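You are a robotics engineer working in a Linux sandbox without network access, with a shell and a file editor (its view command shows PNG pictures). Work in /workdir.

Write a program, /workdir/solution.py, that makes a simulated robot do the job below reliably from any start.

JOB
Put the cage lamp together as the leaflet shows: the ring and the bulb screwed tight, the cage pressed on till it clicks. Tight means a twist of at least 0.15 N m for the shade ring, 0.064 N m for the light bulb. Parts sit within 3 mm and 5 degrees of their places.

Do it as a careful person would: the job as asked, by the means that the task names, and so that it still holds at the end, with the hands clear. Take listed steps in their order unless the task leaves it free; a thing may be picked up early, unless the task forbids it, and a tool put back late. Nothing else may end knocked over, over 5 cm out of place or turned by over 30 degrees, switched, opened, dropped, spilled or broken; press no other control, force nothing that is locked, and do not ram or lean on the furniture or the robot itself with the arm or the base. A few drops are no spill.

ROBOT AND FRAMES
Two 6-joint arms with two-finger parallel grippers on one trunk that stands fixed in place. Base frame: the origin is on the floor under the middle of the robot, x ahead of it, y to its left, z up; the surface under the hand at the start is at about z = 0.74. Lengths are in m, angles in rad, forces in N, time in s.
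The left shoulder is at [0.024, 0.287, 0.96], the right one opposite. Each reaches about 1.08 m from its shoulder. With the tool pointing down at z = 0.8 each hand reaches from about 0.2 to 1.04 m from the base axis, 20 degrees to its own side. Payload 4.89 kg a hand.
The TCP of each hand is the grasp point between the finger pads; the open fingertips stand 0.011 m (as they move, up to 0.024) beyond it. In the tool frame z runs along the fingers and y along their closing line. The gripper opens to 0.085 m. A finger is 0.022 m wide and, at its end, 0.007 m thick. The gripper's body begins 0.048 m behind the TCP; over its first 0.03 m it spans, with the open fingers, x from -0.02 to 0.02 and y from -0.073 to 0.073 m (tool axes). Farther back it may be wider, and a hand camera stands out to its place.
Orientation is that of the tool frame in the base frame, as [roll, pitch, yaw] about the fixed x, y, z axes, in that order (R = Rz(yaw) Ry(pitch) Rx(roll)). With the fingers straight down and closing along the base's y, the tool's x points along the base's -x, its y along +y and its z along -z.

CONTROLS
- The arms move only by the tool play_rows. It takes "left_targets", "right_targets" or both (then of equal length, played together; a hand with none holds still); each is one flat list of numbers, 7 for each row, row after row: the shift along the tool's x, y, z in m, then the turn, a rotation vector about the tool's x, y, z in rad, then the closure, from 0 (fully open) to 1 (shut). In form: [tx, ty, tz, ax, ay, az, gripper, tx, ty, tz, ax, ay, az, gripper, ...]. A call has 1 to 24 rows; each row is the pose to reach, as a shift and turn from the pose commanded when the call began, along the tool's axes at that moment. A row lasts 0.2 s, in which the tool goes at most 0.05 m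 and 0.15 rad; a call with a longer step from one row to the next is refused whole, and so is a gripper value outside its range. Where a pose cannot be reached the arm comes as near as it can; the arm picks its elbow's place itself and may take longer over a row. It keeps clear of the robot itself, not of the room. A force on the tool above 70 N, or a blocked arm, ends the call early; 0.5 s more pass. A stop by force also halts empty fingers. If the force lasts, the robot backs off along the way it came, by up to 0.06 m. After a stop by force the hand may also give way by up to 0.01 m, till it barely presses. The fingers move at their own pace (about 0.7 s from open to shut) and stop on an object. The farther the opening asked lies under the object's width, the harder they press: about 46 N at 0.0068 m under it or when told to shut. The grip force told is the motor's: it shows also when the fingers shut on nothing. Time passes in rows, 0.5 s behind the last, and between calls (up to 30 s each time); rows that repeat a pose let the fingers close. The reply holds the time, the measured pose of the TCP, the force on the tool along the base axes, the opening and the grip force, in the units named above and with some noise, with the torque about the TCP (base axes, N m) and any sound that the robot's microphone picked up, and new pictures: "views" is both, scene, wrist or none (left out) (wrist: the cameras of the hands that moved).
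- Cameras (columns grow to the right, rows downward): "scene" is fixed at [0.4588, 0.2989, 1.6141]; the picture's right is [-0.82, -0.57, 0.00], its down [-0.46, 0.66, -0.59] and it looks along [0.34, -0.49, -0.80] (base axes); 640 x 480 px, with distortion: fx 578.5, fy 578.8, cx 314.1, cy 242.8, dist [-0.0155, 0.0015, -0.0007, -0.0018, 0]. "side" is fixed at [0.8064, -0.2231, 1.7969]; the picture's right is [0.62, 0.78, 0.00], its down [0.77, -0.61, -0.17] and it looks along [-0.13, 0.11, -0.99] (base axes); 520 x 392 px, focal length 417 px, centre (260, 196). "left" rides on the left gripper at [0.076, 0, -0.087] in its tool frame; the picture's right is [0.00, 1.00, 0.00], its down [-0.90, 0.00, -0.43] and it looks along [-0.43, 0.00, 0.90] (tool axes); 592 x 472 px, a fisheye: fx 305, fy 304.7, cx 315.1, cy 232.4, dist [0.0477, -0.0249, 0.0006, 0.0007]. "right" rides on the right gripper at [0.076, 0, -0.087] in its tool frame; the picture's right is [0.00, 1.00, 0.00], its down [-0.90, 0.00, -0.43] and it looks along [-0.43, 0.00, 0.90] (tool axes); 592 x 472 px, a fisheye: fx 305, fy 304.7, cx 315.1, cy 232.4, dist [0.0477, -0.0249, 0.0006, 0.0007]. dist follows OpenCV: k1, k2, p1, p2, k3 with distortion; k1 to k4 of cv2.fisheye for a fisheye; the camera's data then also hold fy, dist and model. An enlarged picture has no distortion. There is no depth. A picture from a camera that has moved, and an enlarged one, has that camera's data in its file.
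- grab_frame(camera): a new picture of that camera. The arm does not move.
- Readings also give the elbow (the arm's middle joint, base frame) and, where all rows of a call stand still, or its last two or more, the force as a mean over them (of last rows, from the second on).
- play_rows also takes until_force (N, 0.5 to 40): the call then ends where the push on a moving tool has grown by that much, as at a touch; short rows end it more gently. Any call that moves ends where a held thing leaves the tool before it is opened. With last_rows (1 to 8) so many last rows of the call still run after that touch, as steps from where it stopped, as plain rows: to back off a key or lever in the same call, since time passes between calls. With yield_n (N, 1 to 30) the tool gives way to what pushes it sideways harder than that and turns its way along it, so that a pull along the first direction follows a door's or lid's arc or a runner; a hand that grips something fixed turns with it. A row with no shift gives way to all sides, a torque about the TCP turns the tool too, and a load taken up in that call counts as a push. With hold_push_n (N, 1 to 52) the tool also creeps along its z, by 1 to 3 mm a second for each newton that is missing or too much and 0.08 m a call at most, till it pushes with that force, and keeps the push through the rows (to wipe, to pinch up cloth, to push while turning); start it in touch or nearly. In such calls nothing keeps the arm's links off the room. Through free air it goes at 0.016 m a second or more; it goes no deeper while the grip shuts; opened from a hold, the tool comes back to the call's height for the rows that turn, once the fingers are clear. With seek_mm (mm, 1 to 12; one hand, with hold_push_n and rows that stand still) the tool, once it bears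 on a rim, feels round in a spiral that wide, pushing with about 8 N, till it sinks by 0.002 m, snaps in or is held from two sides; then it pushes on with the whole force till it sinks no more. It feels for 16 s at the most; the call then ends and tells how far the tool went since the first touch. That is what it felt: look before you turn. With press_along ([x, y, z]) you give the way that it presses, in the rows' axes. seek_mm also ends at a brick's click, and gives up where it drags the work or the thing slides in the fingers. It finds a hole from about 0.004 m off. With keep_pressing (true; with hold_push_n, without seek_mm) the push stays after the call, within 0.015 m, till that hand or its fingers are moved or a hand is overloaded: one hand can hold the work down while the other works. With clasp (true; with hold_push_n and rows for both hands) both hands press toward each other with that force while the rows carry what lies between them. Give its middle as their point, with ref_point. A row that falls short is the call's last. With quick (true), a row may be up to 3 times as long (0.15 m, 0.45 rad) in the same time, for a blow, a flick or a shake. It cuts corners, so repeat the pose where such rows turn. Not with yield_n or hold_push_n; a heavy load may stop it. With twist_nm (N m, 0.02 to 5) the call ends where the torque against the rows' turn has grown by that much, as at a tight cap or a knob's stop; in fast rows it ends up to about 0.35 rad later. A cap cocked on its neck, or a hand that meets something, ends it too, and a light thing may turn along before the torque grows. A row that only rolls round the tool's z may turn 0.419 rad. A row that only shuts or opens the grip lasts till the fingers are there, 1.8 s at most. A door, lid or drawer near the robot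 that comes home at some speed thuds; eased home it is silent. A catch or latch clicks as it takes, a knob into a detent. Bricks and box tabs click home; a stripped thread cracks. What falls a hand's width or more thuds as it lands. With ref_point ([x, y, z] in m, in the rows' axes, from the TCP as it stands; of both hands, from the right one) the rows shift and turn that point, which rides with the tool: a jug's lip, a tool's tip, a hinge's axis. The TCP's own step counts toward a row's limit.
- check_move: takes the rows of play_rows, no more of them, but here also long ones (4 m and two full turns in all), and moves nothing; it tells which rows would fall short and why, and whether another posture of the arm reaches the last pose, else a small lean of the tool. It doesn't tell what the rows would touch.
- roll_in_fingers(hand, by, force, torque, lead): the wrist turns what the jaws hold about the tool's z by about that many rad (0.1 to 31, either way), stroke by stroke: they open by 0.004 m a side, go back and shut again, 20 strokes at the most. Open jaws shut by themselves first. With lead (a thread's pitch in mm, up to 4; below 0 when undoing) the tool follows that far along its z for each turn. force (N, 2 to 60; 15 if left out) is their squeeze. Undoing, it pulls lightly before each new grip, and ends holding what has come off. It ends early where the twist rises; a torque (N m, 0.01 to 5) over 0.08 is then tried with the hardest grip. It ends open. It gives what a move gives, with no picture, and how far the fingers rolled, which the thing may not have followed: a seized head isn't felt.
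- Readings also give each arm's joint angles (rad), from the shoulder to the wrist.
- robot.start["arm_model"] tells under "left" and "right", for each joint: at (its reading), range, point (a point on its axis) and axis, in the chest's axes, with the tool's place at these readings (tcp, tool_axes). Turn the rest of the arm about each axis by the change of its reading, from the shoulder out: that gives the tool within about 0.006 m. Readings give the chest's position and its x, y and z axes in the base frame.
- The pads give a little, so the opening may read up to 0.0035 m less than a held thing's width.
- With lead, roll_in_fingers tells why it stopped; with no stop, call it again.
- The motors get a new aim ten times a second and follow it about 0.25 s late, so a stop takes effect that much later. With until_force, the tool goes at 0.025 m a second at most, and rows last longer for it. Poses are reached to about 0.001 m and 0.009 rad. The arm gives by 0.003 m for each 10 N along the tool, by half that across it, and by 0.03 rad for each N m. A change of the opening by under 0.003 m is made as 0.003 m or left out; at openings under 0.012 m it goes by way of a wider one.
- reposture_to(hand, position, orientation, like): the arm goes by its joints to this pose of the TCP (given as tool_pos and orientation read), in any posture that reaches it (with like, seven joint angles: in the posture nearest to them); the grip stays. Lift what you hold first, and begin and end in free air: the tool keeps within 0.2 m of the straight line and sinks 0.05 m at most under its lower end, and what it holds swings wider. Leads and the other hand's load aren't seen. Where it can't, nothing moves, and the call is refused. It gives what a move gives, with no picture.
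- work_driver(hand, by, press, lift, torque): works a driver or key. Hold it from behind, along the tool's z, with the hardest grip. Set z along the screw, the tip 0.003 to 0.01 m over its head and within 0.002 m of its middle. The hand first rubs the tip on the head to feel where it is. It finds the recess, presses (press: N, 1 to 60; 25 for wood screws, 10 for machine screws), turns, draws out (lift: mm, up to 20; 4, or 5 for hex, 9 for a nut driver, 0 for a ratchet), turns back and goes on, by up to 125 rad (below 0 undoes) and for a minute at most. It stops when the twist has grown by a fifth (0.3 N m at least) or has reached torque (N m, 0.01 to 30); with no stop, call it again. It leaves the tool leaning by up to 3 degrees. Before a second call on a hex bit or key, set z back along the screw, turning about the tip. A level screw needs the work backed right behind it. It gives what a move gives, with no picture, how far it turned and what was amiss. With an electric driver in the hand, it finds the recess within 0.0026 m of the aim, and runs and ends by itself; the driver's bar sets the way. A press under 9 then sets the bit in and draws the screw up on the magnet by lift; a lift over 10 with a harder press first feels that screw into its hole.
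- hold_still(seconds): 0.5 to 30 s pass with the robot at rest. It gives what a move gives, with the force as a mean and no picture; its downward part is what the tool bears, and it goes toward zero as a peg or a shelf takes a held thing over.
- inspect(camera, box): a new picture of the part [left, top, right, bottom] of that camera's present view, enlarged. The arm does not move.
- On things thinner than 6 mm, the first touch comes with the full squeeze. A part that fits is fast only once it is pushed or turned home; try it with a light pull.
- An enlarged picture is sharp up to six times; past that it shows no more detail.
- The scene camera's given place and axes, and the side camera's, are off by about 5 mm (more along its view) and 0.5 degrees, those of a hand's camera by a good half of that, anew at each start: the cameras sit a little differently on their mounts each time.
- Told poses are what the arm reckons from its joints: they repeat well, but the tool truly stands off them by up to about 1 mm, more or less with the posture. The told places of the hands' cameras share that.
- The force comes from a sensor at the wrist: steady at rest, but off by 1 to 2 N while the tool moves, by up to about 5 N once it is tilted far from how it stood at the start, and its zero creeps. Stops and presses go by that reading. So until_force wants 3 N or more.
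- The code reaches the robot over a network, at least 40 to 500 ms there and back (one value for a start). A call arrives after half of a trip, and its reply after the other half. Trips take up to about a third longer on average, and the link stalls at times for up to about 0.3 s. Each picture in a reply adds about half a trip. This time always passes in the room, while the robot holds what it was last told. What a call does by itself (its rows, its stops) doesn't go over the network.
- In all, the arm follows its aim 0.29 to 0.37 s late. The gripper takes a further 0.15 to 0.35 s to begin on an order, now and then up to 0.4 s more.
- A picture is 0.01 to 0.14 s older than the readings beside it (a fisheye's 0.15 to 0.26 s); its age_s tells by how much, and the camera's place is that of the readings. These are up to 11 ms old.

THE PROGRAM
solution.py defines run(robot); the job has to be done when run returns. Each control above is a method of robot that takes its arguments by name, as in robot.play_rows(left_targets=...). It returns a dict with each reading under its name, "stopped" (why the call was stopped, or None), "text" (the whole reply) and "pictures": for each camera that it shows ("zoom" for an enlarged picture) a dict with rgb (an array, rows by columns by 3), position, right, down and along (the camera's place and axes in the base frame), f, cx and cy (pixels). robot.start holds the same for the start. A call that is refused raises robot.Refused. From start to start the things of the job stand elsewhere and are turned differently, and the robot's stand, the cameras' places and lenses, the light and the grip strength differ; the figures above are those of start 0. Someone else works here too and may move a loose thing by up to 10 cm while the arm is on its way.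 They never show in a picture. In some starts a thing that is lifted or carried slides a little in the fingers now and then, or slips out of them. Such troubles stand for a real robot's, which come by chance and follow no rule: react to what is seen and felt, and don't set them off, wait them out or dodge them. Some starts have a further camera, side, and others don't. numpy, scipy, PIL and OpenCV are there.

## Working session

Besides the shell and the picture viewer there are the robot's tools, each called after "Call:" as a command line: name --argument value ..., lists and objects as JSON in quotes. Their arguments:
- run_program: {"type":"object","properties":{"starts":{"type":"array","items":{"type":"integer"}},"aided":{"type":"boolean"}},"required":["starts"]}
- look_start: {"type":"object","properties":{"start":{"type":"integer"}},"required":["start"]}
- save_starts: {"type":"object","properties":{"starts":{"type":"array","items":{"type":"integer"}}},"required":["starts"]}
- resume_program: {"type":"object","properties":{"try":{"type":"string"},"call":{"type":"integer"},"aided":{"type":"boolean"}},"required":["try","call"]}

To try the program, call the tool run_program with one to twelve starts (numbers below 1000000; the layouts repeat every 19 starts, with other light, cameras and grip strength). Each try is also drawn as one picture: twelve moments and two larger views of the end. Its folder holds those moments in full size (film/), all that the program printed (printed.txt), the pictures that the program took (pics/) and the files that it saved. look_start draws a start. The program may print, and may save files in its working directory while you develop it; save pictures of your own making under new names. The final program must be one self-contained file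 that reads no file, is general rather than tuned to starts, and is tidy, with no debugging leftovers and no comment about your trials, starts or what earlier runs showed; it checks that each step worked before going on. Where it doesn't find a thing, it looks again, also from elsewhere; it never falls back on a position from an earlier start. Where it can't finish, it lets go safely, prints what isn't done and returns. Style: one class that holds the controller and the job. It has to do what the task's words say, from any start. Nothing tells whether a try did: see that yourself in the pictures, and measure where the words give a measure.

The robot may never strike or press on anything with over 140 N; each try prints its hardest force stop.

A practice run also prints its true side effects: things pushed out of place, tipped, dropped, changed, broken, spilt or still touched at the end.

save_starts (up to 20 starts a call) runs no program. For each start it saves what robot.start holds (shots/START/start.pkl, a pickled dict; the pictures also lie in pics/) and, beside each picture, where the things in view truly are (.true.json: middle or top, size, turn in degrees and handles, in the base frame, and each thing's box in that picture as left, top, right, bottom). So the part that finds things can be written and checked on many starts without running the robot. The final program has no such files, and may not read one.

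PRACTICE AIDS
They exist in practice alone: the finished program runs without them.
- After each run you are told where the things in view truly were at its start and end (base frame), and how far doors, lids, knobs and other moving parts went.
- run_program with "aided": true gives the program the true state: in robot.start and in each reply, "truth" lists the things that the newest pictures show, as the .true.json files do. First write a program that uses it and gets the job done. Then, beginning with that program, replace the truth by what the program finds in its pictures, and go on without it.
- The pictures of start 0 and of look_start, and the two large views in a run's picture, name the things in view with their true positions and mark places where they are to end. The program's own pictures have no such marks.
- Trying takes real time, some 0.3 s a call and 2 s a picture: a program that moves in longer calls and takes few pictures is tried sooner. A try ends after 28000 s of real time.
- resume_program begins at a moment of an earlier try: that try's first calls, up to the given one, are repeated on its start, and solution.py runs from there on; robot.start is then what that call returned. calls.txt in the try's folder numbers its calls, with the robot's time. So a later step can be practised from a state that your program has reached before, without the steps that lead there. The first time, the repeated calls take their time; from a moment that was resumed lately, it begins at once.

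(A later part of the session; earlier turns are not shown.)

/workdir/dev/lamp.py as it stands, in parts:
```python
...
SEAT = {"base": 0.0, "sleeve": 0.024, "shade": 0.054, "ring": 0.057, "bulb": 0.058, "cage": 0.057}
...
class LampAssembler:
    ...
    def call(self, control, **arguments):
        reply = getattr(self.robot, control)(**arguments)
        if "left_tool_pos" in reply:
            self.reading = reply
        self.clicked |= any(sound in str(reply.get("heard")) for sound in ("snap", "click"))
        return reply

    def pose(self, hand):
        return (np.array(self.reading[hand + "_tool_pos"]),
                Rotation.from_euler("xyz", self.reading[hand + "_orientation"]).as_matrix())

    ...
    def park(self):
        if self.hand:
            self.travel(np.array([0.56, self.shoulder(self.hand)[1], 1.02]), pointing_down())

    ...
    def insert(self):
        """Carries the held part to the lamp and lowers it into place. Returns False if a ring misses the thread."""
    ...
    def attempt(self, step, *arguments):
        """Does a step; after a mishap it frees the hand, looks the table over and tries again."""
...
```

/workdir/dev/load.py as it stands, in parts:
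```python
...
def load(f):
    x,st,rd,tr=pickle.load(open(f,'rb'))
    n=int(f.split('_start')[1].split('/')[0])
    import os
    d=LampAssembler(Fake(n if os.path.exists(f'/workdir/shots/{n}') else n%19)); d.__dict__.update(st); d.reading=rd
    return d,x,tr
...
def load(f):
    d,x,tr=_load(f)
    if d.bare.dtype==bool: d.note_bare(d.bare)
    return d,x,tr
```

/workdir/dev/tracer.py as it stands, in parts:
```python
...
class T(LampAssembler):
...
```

```bash
cd /workdir && cat > solution.py <<'EOF'
import sys
sys.path.insert(0,'/workdir/dev')
from tracer import *
import lamp
class Proxy:
    def __init__(s,robot,n): s.robot=robot; s.start=pickle.load(open(f'/workdir/shots/{n}/start.pkl','rb'))
    def __getattr__(s,k): return getattr(s.robot,k)
def run(robot):
    d=T(Proxy(robot,1906)); d.mount=pickle.load(open('/workdir/dev/mount1906.pkl','rb'))
    orig=d.grips
    def grips(name,pose):
        g=orig(name,pose)
        if name=='cage' and pose[0][0]>0.97:
            g=[x for x in g if x['width']==lamp.FOOT_RING]
        return g
    d.grips=grips
    d.call('hold_still',seconds=0.5); d.on_lamp={k:v for k,v in SEAT.items() if k!='cage'}
    print(d.attempt(d.press_cage)); d.park()
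EOF
head -20 dev/tracer.py | cut -c1-200
```

```text
import time,pickle,functools
from lamp import *
np.set_printoptions(precision=4,suppress=True,linewidth=200)
TN={'base':('lamp base',0.041),'sleeve':('brass sleeve',0.015),'shade':('enamel shade',0.018),'ring':('shade ring',0.009),'bulb':('light bulb',0.04),'cage':('wire cage',0.0545)}
class T(LampAssembler):
    truth={}; depth=0; last_score=0; fits=[]
    def log(s,*a):
        with open('trace.txt','a') as f: print('%6.1f'%s.reading['clock'],'#%d'%s.calls,' '*s.depth,*a,file=f)
    calls=0
    def call(s,c,**a):
        r=super().call(c,**a); s.calls+=1
        for t in r.get('truth') or []: s.truth[t['name']]=t
        extra=[l for l in r['text'].split('\n') if not l.startswith(('left_','right_','chest','clock','truth','picture')) and 'joints allow' not in l and l.strip()]
        h=s.hand or 'left'
        if (r.get('stopped') or any('heard' in e for e in extra)) and h+'_tool_pos' in r: s.log('  stop:',[e[:110] for e in extra],r[h+'_tool_pos'],r[h+'_contact_force'],r[h+'_torque'][2],r[h+'_width'
        return r
    def dump(s,tag,x):
        def strip(o):
            if isinstance(o,dict): return {k:strip(v) for k,v in o.items() if k not in('smooth','colours')}
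            if isinstance(o,(list,tuple)): return type(o)(strip(v) for v in o)
```

Call:
resume_program --try "031_start1906" --call 484 --aided true

```text
start 1906: the program ran to its end; ended at 1386 s after 125 calls; force stops 0; side effects: none; picture: runs/034_start1906/film.png
truly, at the start (base frame, m): lamp base middle [0.869, -0.153, 0.781], turned 148.0 degrees; brass sleeve middle [0.744, 0.117, 0.761], turned -83.0 degrees; enamel shade middle [0.9, 0.123, 0.764], turned 66.0 degrees; shade ring middle [0.778, -0.427, 0.754], turned 143.0 degrees; light bulb middle [0.875, -0.4, 0.766], turned 60.0 degrees; wire cage middle [0.978, -0.401, 0.778], turned 165.0 degrees; shade board middle [0.833, 0.128, 0.743], turned -83.0 degrees
truly, at the end (base frame, m): lamp base middle [0.729, -0.055, 0.781], turned 147.0 degrees; brass sleeve middle [0.73, -0.054, 0.779], turned -84.0 degrees; enamel shade middle [0.73, -0.056, 0.812], turned 115.0 degrees; shade ring middle [0.729, -0.055, 0.806], turned 149.0 degrees; light bulb middle [0.729, -0.055, 0.838], turned -137.0 degrees; wire cage middle [0.729, -0.055, 0.852], turned -7.0 degrees; bulb board middle [0.845, -0.37, 0.752], turned -87.0 degrees
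Trouble: the cage has slipped from the fingers.
True
```

```bash
cd /workdir && cat runs/034_start1906/trace.txt | cut -c1-240 | head -90
```

```text
1098.8 #1  survey
1108.8 #7    recognise shade 0.51 (array([ 0.726, -0.056,  0.794]), 'err [-3.9 -0.1 -0.4] tilt 0.1/0')
1108.8 #7    recognise holder 0.61 (array([ 0.843, -0.371,  0.746]), '')
1108.8 #7    recognise cage 0.52 (array([ 1.087, -0.429,  0.783]), 'err [-6.5  0.7  2.7] tilt 101.3/103')
1119.8 #9  press_cage
1119.8 #9   put_on cage
1119.8 #9    locate cage
1131.1 #16      recognise cage 0.49 (array([ 1.094, -0.43 ,  0.78 ]), 'err [ 0.5 -0.6 -1.5] tilt 102.7/103')
1131.1 #16      recognise holder 0.00 None
1131.1 #16    pick cage
1131.1 #16      grip cage ('right', 'cost 10.58', 'direct', False, 'w', 0.0093, 0.027, 'z', array([ 0.87,  0.09, -0.49]), 'x', array([-0.45, -0.3 , -0.84]), 'lean 1.57') 0.2s
1143.0 #20      refit cage 0.53 d [-1.1 -1.   0.7] 0.6 err [-0.1 -1.6 -1. ] tilt 103.0/103
1146.8 #22      refit cage 0.60 d [-0.6 -0.3  0.1] 0.5 err [-0.2 -1.7 -0.8] tilt 102.9/103
1157.0 #27      hold 0.0101 [-0.3, -0.1, 2.3]
1159.2 #29      refit cage 0.54 d [ 2.   1.  -0.6] 0.9 err [ 0.8 -0.6 -2. ] tilt 102.9/103
1159.2 #29     grip cage ('right', 'cost 1.74', 'direct', True, 'w', 0.0638, 0.082, 'z', array([ 0.61, -0.38, -0.7 ]), 'x', array([ 0.49, -0.51,  0.71]), 'lean 0.99') 0.3s
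1159.2 #29    put_down
1161.9 #30       stop: ['stopped in row 4 (right hand): the held thing left the tool; the commanded pose is now the measured one'] [1.0524, -0.4308, 0.9242] [-0.9, -0.3, 1.5] -0.02 0.0 None
1161.9 #30     check_hold
1163.8 #31      !! check_hold the cage has slipped from the fingers
1163.8 #31     !! put_down the cage has slipped from the fingers
1163.8 #31    !! put_on the cage has slipped from the fingers
1163.8 #31   !! press_cage the cage has slipped from the fingers
1163.8 #31  free_hand
1167.6 #33  survey
1178.4 #39    recognise shade 0.49 (array([ 0.727, -0.054,  0.796]), 'err [-3.2  2.3  1.6] tilt 0.4/0')
1178.4 #39    recognise holder 0.62 (array([ 0.843, -0.371,  0.746]), '')
1178.4 #39    recognise cage 0.55 (array([ 1.085, -0.46 ,  0.789]), 'err [-17.6  14.    7.4] tilt 102.6/103')
1193.6 #41  press_cage
1193.6 #41   put_on cage
1193.6 #41    locate cage
1204.9 #48      recognise cage 0.55 (array([ 1.104, -0.475,  0.78 ]), 'err [ 0.8 -0.3 -1.8] tilt 102.6/103')
1204.9 #48      recognise cage 0.62 (array([ 1.103, -0.474,  0.78 ]), 'err [ 0.   0.1 -2.2] tilt 102.8/103')
1230.7 #55      recognise cage 0.54 (array([ 1.104, -0.475,  0.78 ]), 'err [ 1.1 -0.4 -2. ] tilt 102.7/103')
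1230.7 #55    pick cage
1230.7 #55      grip cage ('right', 'cost 10.57', 'direct', False, 'w', 0.0093, 0.027, 'z', array([ 0.87, -0.09, -0.49]), 'x', array([-0.5 , -0.2 , -0.84]), 'lean 1.57') 0.2s
1245.3 #59      refit cage 0.58 d [-2.8 -0.9  1.7] 1.2 err [-0.6 -1.4 -0.6] tilt 102.9/103
1249.1 #61      refit cage 0.60 d [-0.  -0.  -0.3] 0.2 err [-0.5 -1.4 -0.9] tilt 102.9/103
1259.4 #66      hold 0.0101 [-1.6, -0.9, 1.2]
1261.7 #68      refit cage 0.52 d [0.9 0.  0. ] 0.6 err [-0.1 -1.3 -1.7] tilt 103.3/103
1261.7 #68     grip cage ('right', 'cost 1.59', 'direct', True, 'w', 0.0638, 0.082, 'z', array([ 0.59, -0.53, -0.61]), 'x', array([ 0.46, -0.41,  0.79]), 'lean 0.87') 0.2s
1261.7 #68    put_down
1273.0 #72       stop: ['stopped in row 14 (right hand): the force on the tool changed by as much as was asked; the commanded pose now '] [0.8135, -0.3163, 0.8023] [0.8, 0.9, 0.6] -0.01 0.0101 None
1276.8 #74    locate cage
1288.6 #81      recognise cage 0.56 (array([ 0.844, -0.293,  0.78 ]), 'err [-0.7 -0.4 -1.6] tilt 102.8/103')
1288.6 #81      recognise holder 0.79 (array([ 0.844, -0.371,  0.745]), '')
1288.6 #81    pick cage
1288.6 #81      grip cage ('right', 'cost 1.63', 'direct', True, 'w', 0.0638, 0.082, 'z', array([ 0.54, -0.48, -0.69]), 'x', array([ 0.52, -0.46,  0.72]), 'lean 0.99') 0.3s
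1306.0 #85      refit cage 0.55 d [ 0.7 -0.8  0.1] 0.0 err [ 0.  -1.2 -1.6] tilt 102.8/103
1310.1 #87      refit cage 0.55 d [ 0.2 -0.1  0. ] 0.2 err [ 0.2 -1.2 -1.4] tilt 102.7/103
1321.5 #92      hold 0.0649 [-1.7, -1.3, 1.3]
1323.7 #94      refit cage 0.56 d [-0.4 -0.8  0.1] 0.2 err [-0.1 -1.1 -1.5] tilt 102.7/102
1323.7 #94    insert
1323.7 #94     carry_low
1337.9 #100      refit cage 0.55 d [-1.9 -2.4 -0.5] 0.2 err [ 0.5 -0.7 -0.7] tilt 0.2/0
1337.9 #101      lamp 0.72 d [ 2.5 -2.2  0.2] err [ 0.3 -0.7  0.2] tilt 0.0/0
1341.1 #103      refit cage 0.55 d [ 0.1 -0.1 -0.1] 0.1 err [ 0.9 -1.  -0.7] tilt 0.3/0
1341.1 #104      lamp 0.73 d [ 0.3 -0.2  0.1] err [ 0.5 -0.9  0.4] tilt 0.0/0
1348.1 #107      refit cage 0.61 d [-0.  -0.   0.2] 0.3 err [ 1.6 -0.3 -0.3] tilt 0.1/0
1348.1 #108      lamp 0.59 d [ 0.2  0.2 -0.9] err [ 0.7 -0.7 -0.5] tilt 0.0/0
1356.6 #111       stop: ['stopped in row 14 (right hand): the force on the tool changed by as much as was asked; the commanded pose now '] [0.7317, -0.0534, 0.8513] [0.2, -0.2, 1.9] 0.01 0.0645 None
1360.4 #113    check_seat cage
1360.4 #114      refit cage 0.60 d [ 0.4  0.5 -0.5] 0.4 err [ 1.4 -1.  -0.7] tilt 0.4/0
1365.9 #117    lamp 0.54 d [-1.   0.2  0.1] err [-0.2 -0.6 -0.4] tilt 0.0/0
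1365.9 #117   check_seat cage
1365.9 #118     refit cage 0.46 d [ 0.5  0.2 -0.1] 0.3 err [-0.  -1.6 -0.5] tilt 0.3/0
1374.1 #121     stop: ['stopped in row 9 (right hand): the force on the tool changed by as much as was asked; the commanded pose now l'] [0.729, -0.0554, 0.9314] [0.9, -0.4, 0.6] -0.01 0.0 None
1379.8 #123     stop: ['heard: snap'] [0.7291, -0.0555, 0.9303] [-1.7, -2.0, 22.1] 0.0 0.0 snap
```

View /workdir/runs/034_start1906/film.png

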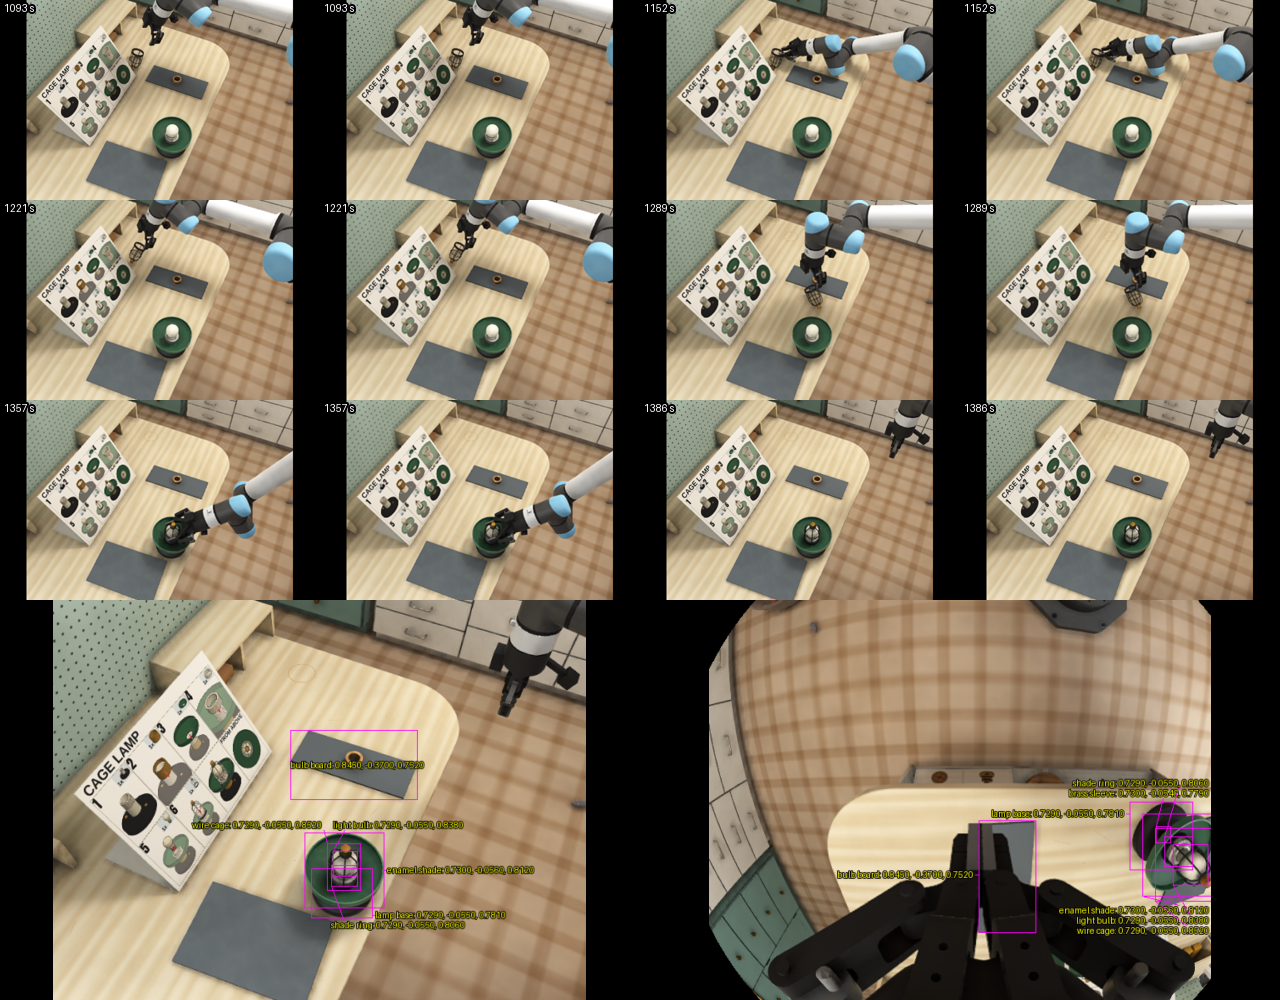

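```bash
cd /workdir && cp dev/lamp.py solution.py && cp dev/lamp.py dev/solution_v3.py && python -c "import ast;ast.parse(open('solution.py').read())" && grep -n "open(\|truth\|pickle\|/workdir" solution.py; md5sum solution.py
```

```text
8c085b25a64403a641334eb5dd71021a  solution.py
```

Call:
run_program --starts '[1912,1913,1914,1915,1916,1917,1918,1925,1944,2109,2111,2113]' --aided false

```text
start 1912: the program ran to its end; ended at 773 s after 396 calls; force stops 0; side effects: none; picture: runs/035_start1912/film.png
truly, at the start (base frame, m): lamp base middle [0.876, 0.088, 0.781], turned 111.0 degrees; brass sleeve middle [0.738, 0.363, 0.761], turned -92.0 degrees; enamel shade middle [0.902, 0.326, 0.764], turned 70.0 degrees; shade ring middle [0.747, -0.143, 0.755], turned 77.0 degrees; light bulb middle [0.838, -0.23, 0.762], turned 162.0 degrees; wire cage middle [0.933, -0.156, 0.8], turned 6.0 degrees; bulb board middle [0.834, -0.166, 0.752], turned -84.0 degrees; shade board middle [0.828, 0.359, 0.743], turned -92.0 degrees
truly, at the end (base frame, m): lamp base middle [0.734, 0.043, 0.781], turned 110.0 degrees; brass sleeve middle [0.734, 0.043, 0.779], turned -93.0 degrees; enamel shade middle [0.735, 0.043, 0.812], turned -33.0 degrees; shade ring middle [0.734, 0.043, 0.806], turned 53.0 degrees; light bulb middle [0.734, 0.043, 0.838], turned -151.0 degrees; wire cage middle [0.734, 0.043, 0.852], turned 45.0 degrees; shade board middle [0.828, 0.359, 0.743], turned -92.0 degrees
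The lamp is put together.

start 1913: the program ran to its end; ended at 817 s after 424 calls; force stops 0; side effects: none; picture: runs/035_start1913/film.png
truly, at the start (base frame, m): lamp base middle [0.811, -0.032, 0.781], turned -129.0 degrees; brass sleeve middle [0.693, 0.203, 0.761], turned -81.0 degrees; enamel shade middle [0.832, 0.205, 0.764], turned -10.0 degrees; shade ring middle [0.738, -0.303, 0.755], turned 78.0 degrees; light bulb middle [0.806, -0.388, 0.763], turned -43.0 degrees; wire cage middle [0.881, -0.391, 0.773], turned -1.0 degrees; bulb board middle [0.804, -0.328, 0.752], turned -87.0 degrees; shade board middle [0.782, 0.216, 0.743], turned -81.0 degrees
truly, at the end (base frame, m): lamp base middle [0.759, -0.004, 0.781], turned -129.0 degrees; brass sleeve middle [0.759, -0.004, 0.779], turned -81.0 degrees; enamel shade middle [0.759, -0.003, 0.812], turned -117.0 degrees; shade ring middle [0.759, -0.004, 0.806], turned 69.0 degrees; light bulb middle [0.759, -0.004, 0.838], turned -136.0 degrees; wire cage middle [0.759, -0.004, 0.852], turned 120.0 degrees; bulb board middle [0.804, -0.328, 0.752], turned -87.0 degrees; shade board middle [0.782, 0.216, 0.743], turned -81.0 degrees
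Trouble: the sleeve is no longer where it was.
The lamp is put together.

start 1914: the program ran to its end; ended at 902 s after 421 calls; force stops 0; side effects: none; picture: runs/035_start1914/film.png
truly, at the start (base frame, m): lamp base middle [0.828, 0.11, 0.781], turned -135.0 degrees; brass sleeve middle [0.739, 0.328, 0.761], turned 173.0 degrees; enamel shade middle [0.863, 0.34, 0.764], turned -91.0 degrees; shade ring middle [0.686, -0.182, 0.755], turned -6.0 degrees; light bulb middle [0.838, -0.213, 0.766], turned 14.0 degrees; wire cage middle [0.979, -0.244, 0.77], turned 54.0 degrees; shade board middle [0.818, 0.341, 0.743], turned -91.0 degrees; bulb board middle [0.833, -0.173, 0.752], turned -87.0 degrees
truly, at the end (base frame, m): lamp base middle [0.731, 0.039, 0.781], turned -135.0 degrees; brass sleeve middle [0.731, 0.038, 0.779], turned 172.0 degrees; enamel shade middle [0.732, 0.039, 0.812], turned 161.0 degrees; shade ring middle [0.731, 0.039, 0.806], turned -30.0 degrees; light bulb middle [0.731, 0.039, 0.838], turned -149.0 degrees; wire cage middle [0.731, 0.039, 0.852], turned 121.0 degrees; shade board middle [0.818, 0.341, 0.743], turned -91.0 degrees
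The lamp is put together.

start 1915: the program ran to its end; ended at 730 s after 375 calls; force stops 0; side effects: none; picture: runs/035_start1915/film.png
truly, at the start (base frame, m): lamp base middle [0.787, -0.009, 0.781], turned -144.0 degrees; brass sleeve middle [0.724, 0.245, 0.761], turned 4.0 degrees; enamel shade middle [0.872, 0.258, 0.764], turned -89.0 degrees; shade ring middle [0.635, -0.345, 0.749], turned 126.0 degrees; light bulb middle [0.739, -0.365, 0.76], turned -149.0 degrees; wire cage middle [0.876, -0.252, 0.776], turned -38.0 degrees; bulb board middle [0.8, -0.268, 0.752], turned -84.0 degrees; shade board middle [0.794, 0.222, 0.743], turned -88.0 degrees
truly, at the end (base frame, m): lamp base middle [0.761, 0.006, 0.781], turned -145.0 degrees; brass sleeve middle [0.761, 0.006, 0.779], turned 8.0 degrees; enamel shade middle [0.761, 0.006, 0.812], turned 166.0 degrees; shade ring middle [0.761, 0.006, 0.806], turned 103.0 degrees; light bulb middle [0.761, 0.006, 0.838], turned -166.0 degrees; wire cage middle [0.761, 0.006, 0.852], turned 115.0 degrees; bulb board middle [0.8, -0.268, 0.752], turned -84.0 degrees; shade board middle [0.794, 0.222, 0.743], turned -88.0 degrees
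The lamp is put together.

start 1916: the program ran to its end; ended at 961 s after 499 calls; force stops 0; side effects: none; picture: runs/035_start1916/film.png
truly, at the start (base frame, m): lamp base middle [0.851, -0.205, 0.781], turned -169.0 degrees; brass sleeve middle [0.736, 0.128, 0.761], turned 152.0 degrees; enamel shade middle [0.886, 0.139, 0.764], turned -81.0 degrees; shade ring middle [0.759, -0.443, 0.753], turned -177.0 degrees; light bulb middle [0.805, -0.366, 0.765], turned -130.0 degrees; wire cage middle [0.944, -0.446, 0.773], turned 20.0 degrees; shade board middle [0.827, 0.153, 0.743], turned -94.0 degrees; bulb board middle [0.847, -0.375, 0.752], turned -89.0 degrees
truly, at the end (base frame, m): lamp base middle [0.72, -0.064, 0.781], turned -170.0 degrees; brass sleeve middle [0.721, -0.064, 0.779], turned 153.0 degrees; enamel shade middle [0.721, -0.064, 0.812], turned 160.0 degrees; shade ring middle [0.72, -0.064, 0.806], turned -171.0 degrees; light bulb middle [0.72, -0.064, 0.838], turned -155.0 degrees; wire cage middle [0.72, -0.064, 0.852], turned 60.0 degrees; bulb board middle [0.841, -0.374, 0.752], turned -89.0 degrees
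Trouble: the sleeve is no longer where it was.
Trouble: the sleeve has slipped from the fingers.
Trouble: the cage has slid in the fingers.
The lamp is put together.

start 1917: the program ran to its end; ended at 744 s after 385 calls; force stops 0; side effects: none; picture: runs/035_start1917/film.png
truly, at the start (base frame, m): lamp base middle [0.825, -0.038, 0.781], turned 53.0 degrees; brass sleeve middle [0.709, 0.3, 0.761], turned 102.0 degrees; enamel shade middle [0.869, 0.286, 0.764], turned 173.0 degrees; shade ring middle [0.697, -0.19, 0.755], turned 137.0 degrees; light bulb middle [0.697, -0.29, 0.763], turned -77.0 degrees; wire cage middle [0.904, -0.293, 0.771], turned 28.0 degrees; bulb board middle [0.78, -0.22, 0.752], turned -90.0 degrees
truly, at the end (base frame, m): lamp base middle [0.765, -0.005, 0.781], turned 57.0 degrees; brass sleeve middle [0.764, -0.005, 0.779], turned 105.0 degrees; enamel shade middle [0.765, -0.004, 0.812], turned 69.0 degrees; shade ring middle [0.765, -0.005, 0.806], turned 117.0 degrees; light bulb middle [0.765, -0.005, 0.838], turned -148.0 degrees; wire cage middle [0.765, -0.005, 0.852], turned 106.0 degrees; shade board middle [0.789, 0.305, 0.743], turned -104.0 degrees; bulb board middle [0.78, -0.22, 0.752], turned -90.0 degrees
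Trouble: the ring is no longer where it was.
The lamp is put together.

start 1918: the program ran to its end; ended at 752 s after 396 calls; force stops 0; side effects: none; picture: runs/035_start1918/film.png
truly, at the start (base frame, m): lamp base middle [0.821, 0.001, 0.781], turned -153.0 degrees; brass sleeve middle [0.686, 0.31, 0.761], turned -106.0 degrees; enamel shade middle [0.838, 0.286, 0.764], turned -10.0 degrees; shade ring middle [0.74, -0.2, 0.755], turned 178.0 degrees; light bulb middle [0.789, -0.276, 0.76], turned 115.0 degrees; wire cage middle [0.901, -0.225, 0.776], turned 1.0 degrees; shade board middle [0.772, 0.285, 0.743], turned -106.0 degrees; bulb board middle [0.801, -0.202, 0.752], turned -85.0 degrees
truly, at the end (base frame, m): lamp base middle [0.765, 0.002, 0.781], turned -153.0 degrees; brass sleeve middle [0.765, 0.002, 0.779], turned -107.0 degrees; enamel shade middle [0.766, 0.002, 0.812], turned -117.0 degrees; shade ring middle [0.765, 0.002, 0.806], turned 163.0 degrees; light bulb middle [0.765, 0.002, 0.838], turned 143.0 degrees; wire cage middle [0.765, 0.002, 0.852], turned 120.0 degrees; shade board middle [0.772, 0.285, 0.743], turned -106.0 degrees; bulb board middle [0.801, -0.202, 0.752], turned -85.0 degrees
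The lamp is put together.

start 1925: the program ran to its end; ended at 872 s after 414 calls; force stops 0; side effects: none; picture: runs/035_start1925/film.png
truly, at the start (base frame, m): lamp base middle [0.869, -0.153, 0.781], turned 148.0 degrees; brass sleeve middle [0.744, 0.117, 0.761], turned -83.0 degrees; enamel shade middle [0.9, 0.123, 0.764], turned 66.0 degrees; shade ring middle [0.778, -0.427, 0.754], turned 143.0 degrees; light bulb middle [0.875, -0.4, 0.766], turned 60.0 degrees; wire cage middle [0.978, -0.401, 0.778], turned 165.0 degrees; bulb board middle [0.845, -0.366, 0.752], turned -92.0 degrees; shade board middle [0.833, 0.128, 0.743], turned -83.0 degrees
truly, at the end (base frame, m): lamp base middle [0.73, -0.059, 0.781], turned 147.0 degrees; brass sleeve middle [0.73, -0.059, 0.779], turned -83.0 degrees; enamel shade middle [0.73, -0.059, 0.812], turned 110.0 degrees; shade ring middle [0.73, -0.059, 0.806], turned 156.0 degrees; light bulb middle [0.73, -0.059, 0.838], turned -126.0 degrees; wire cage middle [0.73, -0.059, 0.852], turned 131.0 degrees; bulb board middle [0.845, -0.366, 0.752], turned -92.0 degrees
The lamp is put together.

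start 1944: the program ran to its end; ended at 899 s after 398 calls; force stops 0; side effects: none; picture: runs/035_start1944/film.png
truly, at the start (base frame, m): lamp base middle [0.869, -0.153, 0.781], turned 148.0 degrees; brass sleeve middle [0.744, 0.117, 0.761], turned -83.0 degrees; enamel shade middle [0.9, 0.123, 0.764], turned 66.0 degrees; shade ring middle [0.778, -0.427, 0.754], turned 143.0 degrees; light bulb middle [0.875, -0.4, 0.766], turned 60.0 degrees; wire cage middle [0.978, -0.401, 0.778], turned 165.0 degrees; shade board middle [0.833, 0.128, 0.743], turned -83.0 degrees; bulb board middle [0.845, -0.366, 0.752], turned -92.0 degrees
truly, at the end (base frame, m): lamp base middle [0.72, -0.064, 0.781], turned 149.0 degrees; brass sleeve middle [0.72, -0.063, 0.779], turned -84.0 degrees; enamel shade middle [0.719, -0.064, 0.812], turned 109.0 degrees; shade ring middle [0.72, -0.064, 0.806], turned 147.0 degrees; light bulb middle [0.72, -0.064, 0.838], turned -133.0 degrees; wire cage middle [0.72, -0.064, 0.852], turned 134.0 degrees; bulb board middle [0.845, -0.366, 0.752], turned -92.0 degrees
The lamp is put together.

start 2109: the program ran to its end; ended at 674 s after 376 calls; force stops 0; side effects: none; picture: runs/035_start2109/film.png
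truly, at the start (base frame, m): lamp base middle [0.81, -0.183, 0.781], turned -177.0 degrees; brass sleeve middle [0.723, 0.114, 0.761], turned -86.0 degrees; enamel shade middle [0.858, 0.123, 0.764], turned -86.0 degrees; shade ring middle [0.686, -0.418, 0.755], turned -16.0 degrees; light bulb middle [0.81, -0.414, 0.765], turned 4.0 degrees; wire cage middle [0.875, -0.432, 0.776], turned -152.0 degrees; shade board middle [0.813, 0.12, 0.743], turned -86.0 degrees; bulb board middle [0.786, -0.38, 0.752], turned -85.0 degrees
truly, at the end (base frame, m): lamp base middle [0.724, -0.066, 0.781], turned -177.0 degrees; brass sleeve middle [0.723, -0.066, 0.779], turned -86.0 degrees; enamel shade middle [0.725, -0.066, 0.812], turned 171.0 degrees; shade ring middle [0.724, -0.066, 0.806], turned -6.0 degrees; light bulb middle [0.724, -0.066, 0.838], turned -158.0 degrees; wire cage middle [0.724, -0.066, 0.852], turned 121.0 degrees; bulb board middle [0.786, -0.38, 0.752], turned -85.0 degrees
The lamp is put together.

start 2111: the program ran to its end; ended at 714 s after 388 calls; force stops 0; side effects: none; picture: runs/035_start2111/film.png
truly, at the start (base frame, m): lamp base middle [0.841, 0.118, 0.781], turned 7.0 degrees; brass sleeve middle [0.735, 0.3, 0.761], turned -90.0 degrees; enamel shade middle [0.905, 0.333, 0.764], turned 61.0 degrees; shade ring middle [0.724, -0.215, 0.755], turned -18.0 degrees; light bulb middle [0.711, -0.356, 0.76], turned -177.0 degrees; wire cage middle [0.953, -0.226, 0.778], turned -161.0 degrees; bulb board middle [0.82, -0.221, 0.752], turned -76.0 degrees; shade board middle [0.825, 0.3, 0.743], turned -90.0 degrees
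truly, at the end (base frame, m): lamp base middle [0.733, 0.04, 0.781], turned 5.0 degrees; brass sleeve middle [0.732, 0.04, 0.779], turned -93.0 degrees; enamel shade middle [0.734, 0.04, 0.812], turned -52.0 degrees; shade ring middle [0.733, 0.04, 0.806], turned -30.0 degrees; light bulb middle [0.733, 0.04, 0.838], turned -116.0 degrees; wire cage middle [0.733, 0.04, 0.852], turned 135.0 degrees; shade board middle [0.825, 0.3, 0.743], turned -90.0 degrees; bulb board middle [0.82, -0.221, 0.752], turned -76.0 degrees
The lamp is put together.

start 2113: the program ran to its end; ended at 801 s after 419 calls; force stops 0; side effects: none; picture: runs/035_start2113/film.png
truly, at the start (base frame, m): lamp base middle [0.777, -0.03, 0.781], turned -17.0 degrees; brass sleeve middle [0.697, 0.274, 0.761], turned -101.0 degrees; enamel shade middle [0.83, 0.25, 0.764], turned -101.0 degrees; shade ring middle [0.668, -0.328, 0.755], turned 97.0 degrees; light bulb middle [0.7, -0.241, 0.766], turned 80.0 degrees; wire cage middle [0.901, -0.328, 0.774], turned 161.0 degrees; bulb board middle [0.78, -0.27, 0.752], turned -90.0 degrees; shade board middle [0.786, 0.258, 0.743], turned -101.0 degrees
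truly, at the end (base frame, m): lamp base middle [0.754, -0.014, 0.781], turned -17.0 degrees; brass sleeve middle [0.753, -0.015, 0.779], turned -102.0 degrees; enamel shade middle [0.754, -0.014, 0.812], turned 153.0 degrees; shade ring middle [0.754, -0.014, 0.806], turned 105.0 degrees; light bulb middle [0.754, -0.014, 0.838], turned -151.0 degrees; wire cage middle [0.754, -0.014, 0.852], turned 95.0 degrees; bulb board middle [0.778, -0.269, 0.752], turned -90.0 degrees; shade board middle [0.786, 0.258, 0.743], turned -101.0 degrees
Trouble: the cage has slid in the fingers.
The lamp is put together.
```

View /workdir/runs/035_start1916/film.png

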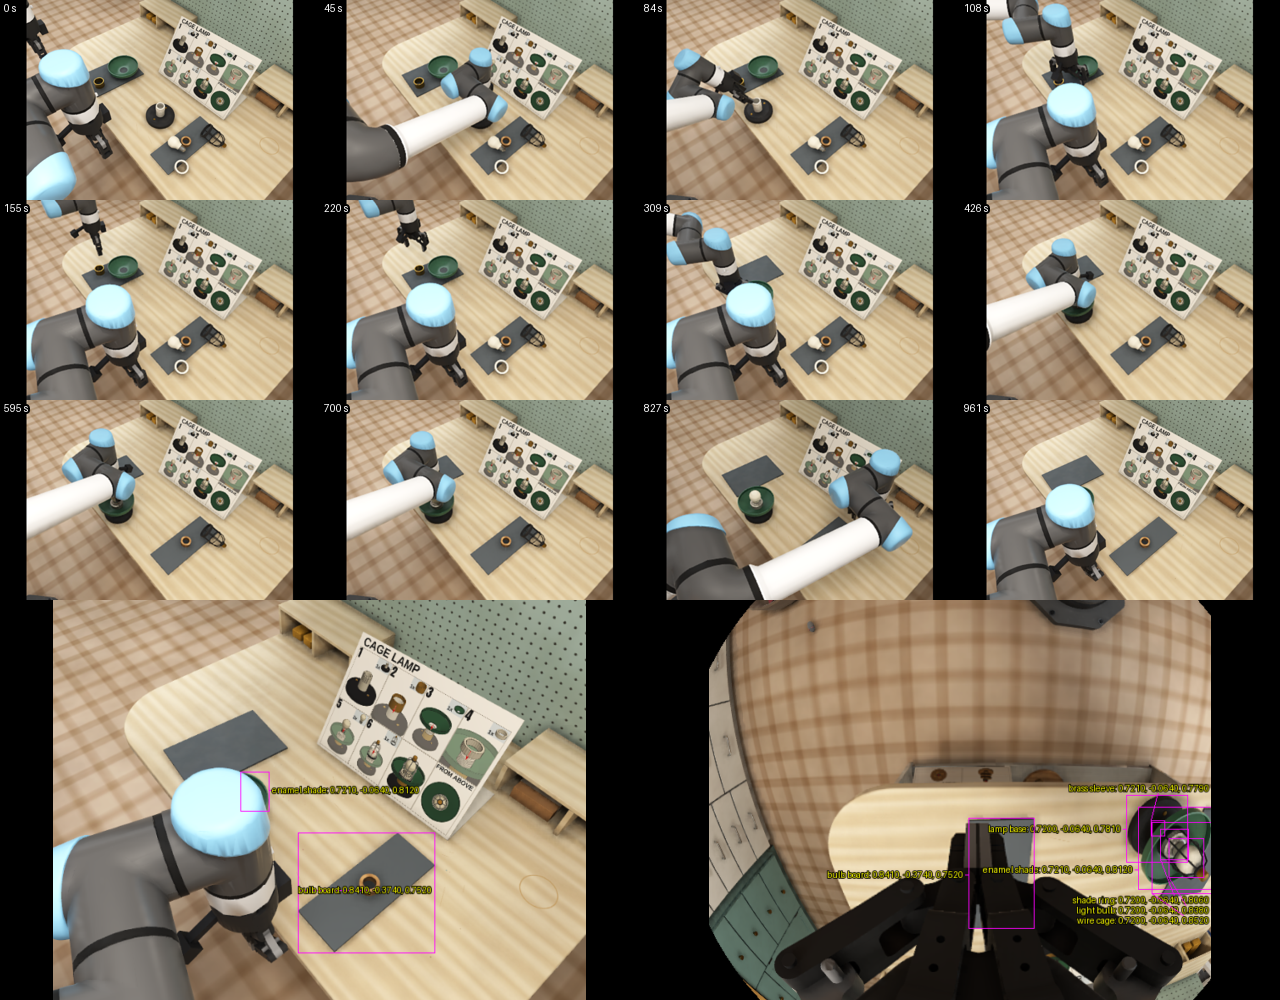

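```bash
cd /workdir && ls runs/035_start1916 && head -5 runs/035_start1916/calls.txt | cut -c1-300 && grep -n -i "thud\|snap\|click\|crack\|left the tool" runs/035_start*/calls.txt | cut -c1-260 | head -40; cat runs/035_start1916/printed.txt; md5sum solution.py dev/lamp.py
```

```text
calls.txt
film
film.png
pics
printed.txt
solution.py
1 1.6 s play_rows
2 4.8 s play_rows
3 4.9 s grab_frame
4 5.9 s play_rows
5 8.8 s play_rows
Trouble: the sleeve is no longer where it was.
Trouble: the sleeve has slipped from the fingers.
Trouble: the cage has slid in the fingers.
The lamp is put together.
8c085b25a64403a641334eb5dd71021a  solution.py
8c085b25a64403a641334eb5dd71021a  dev/lamp.py
```

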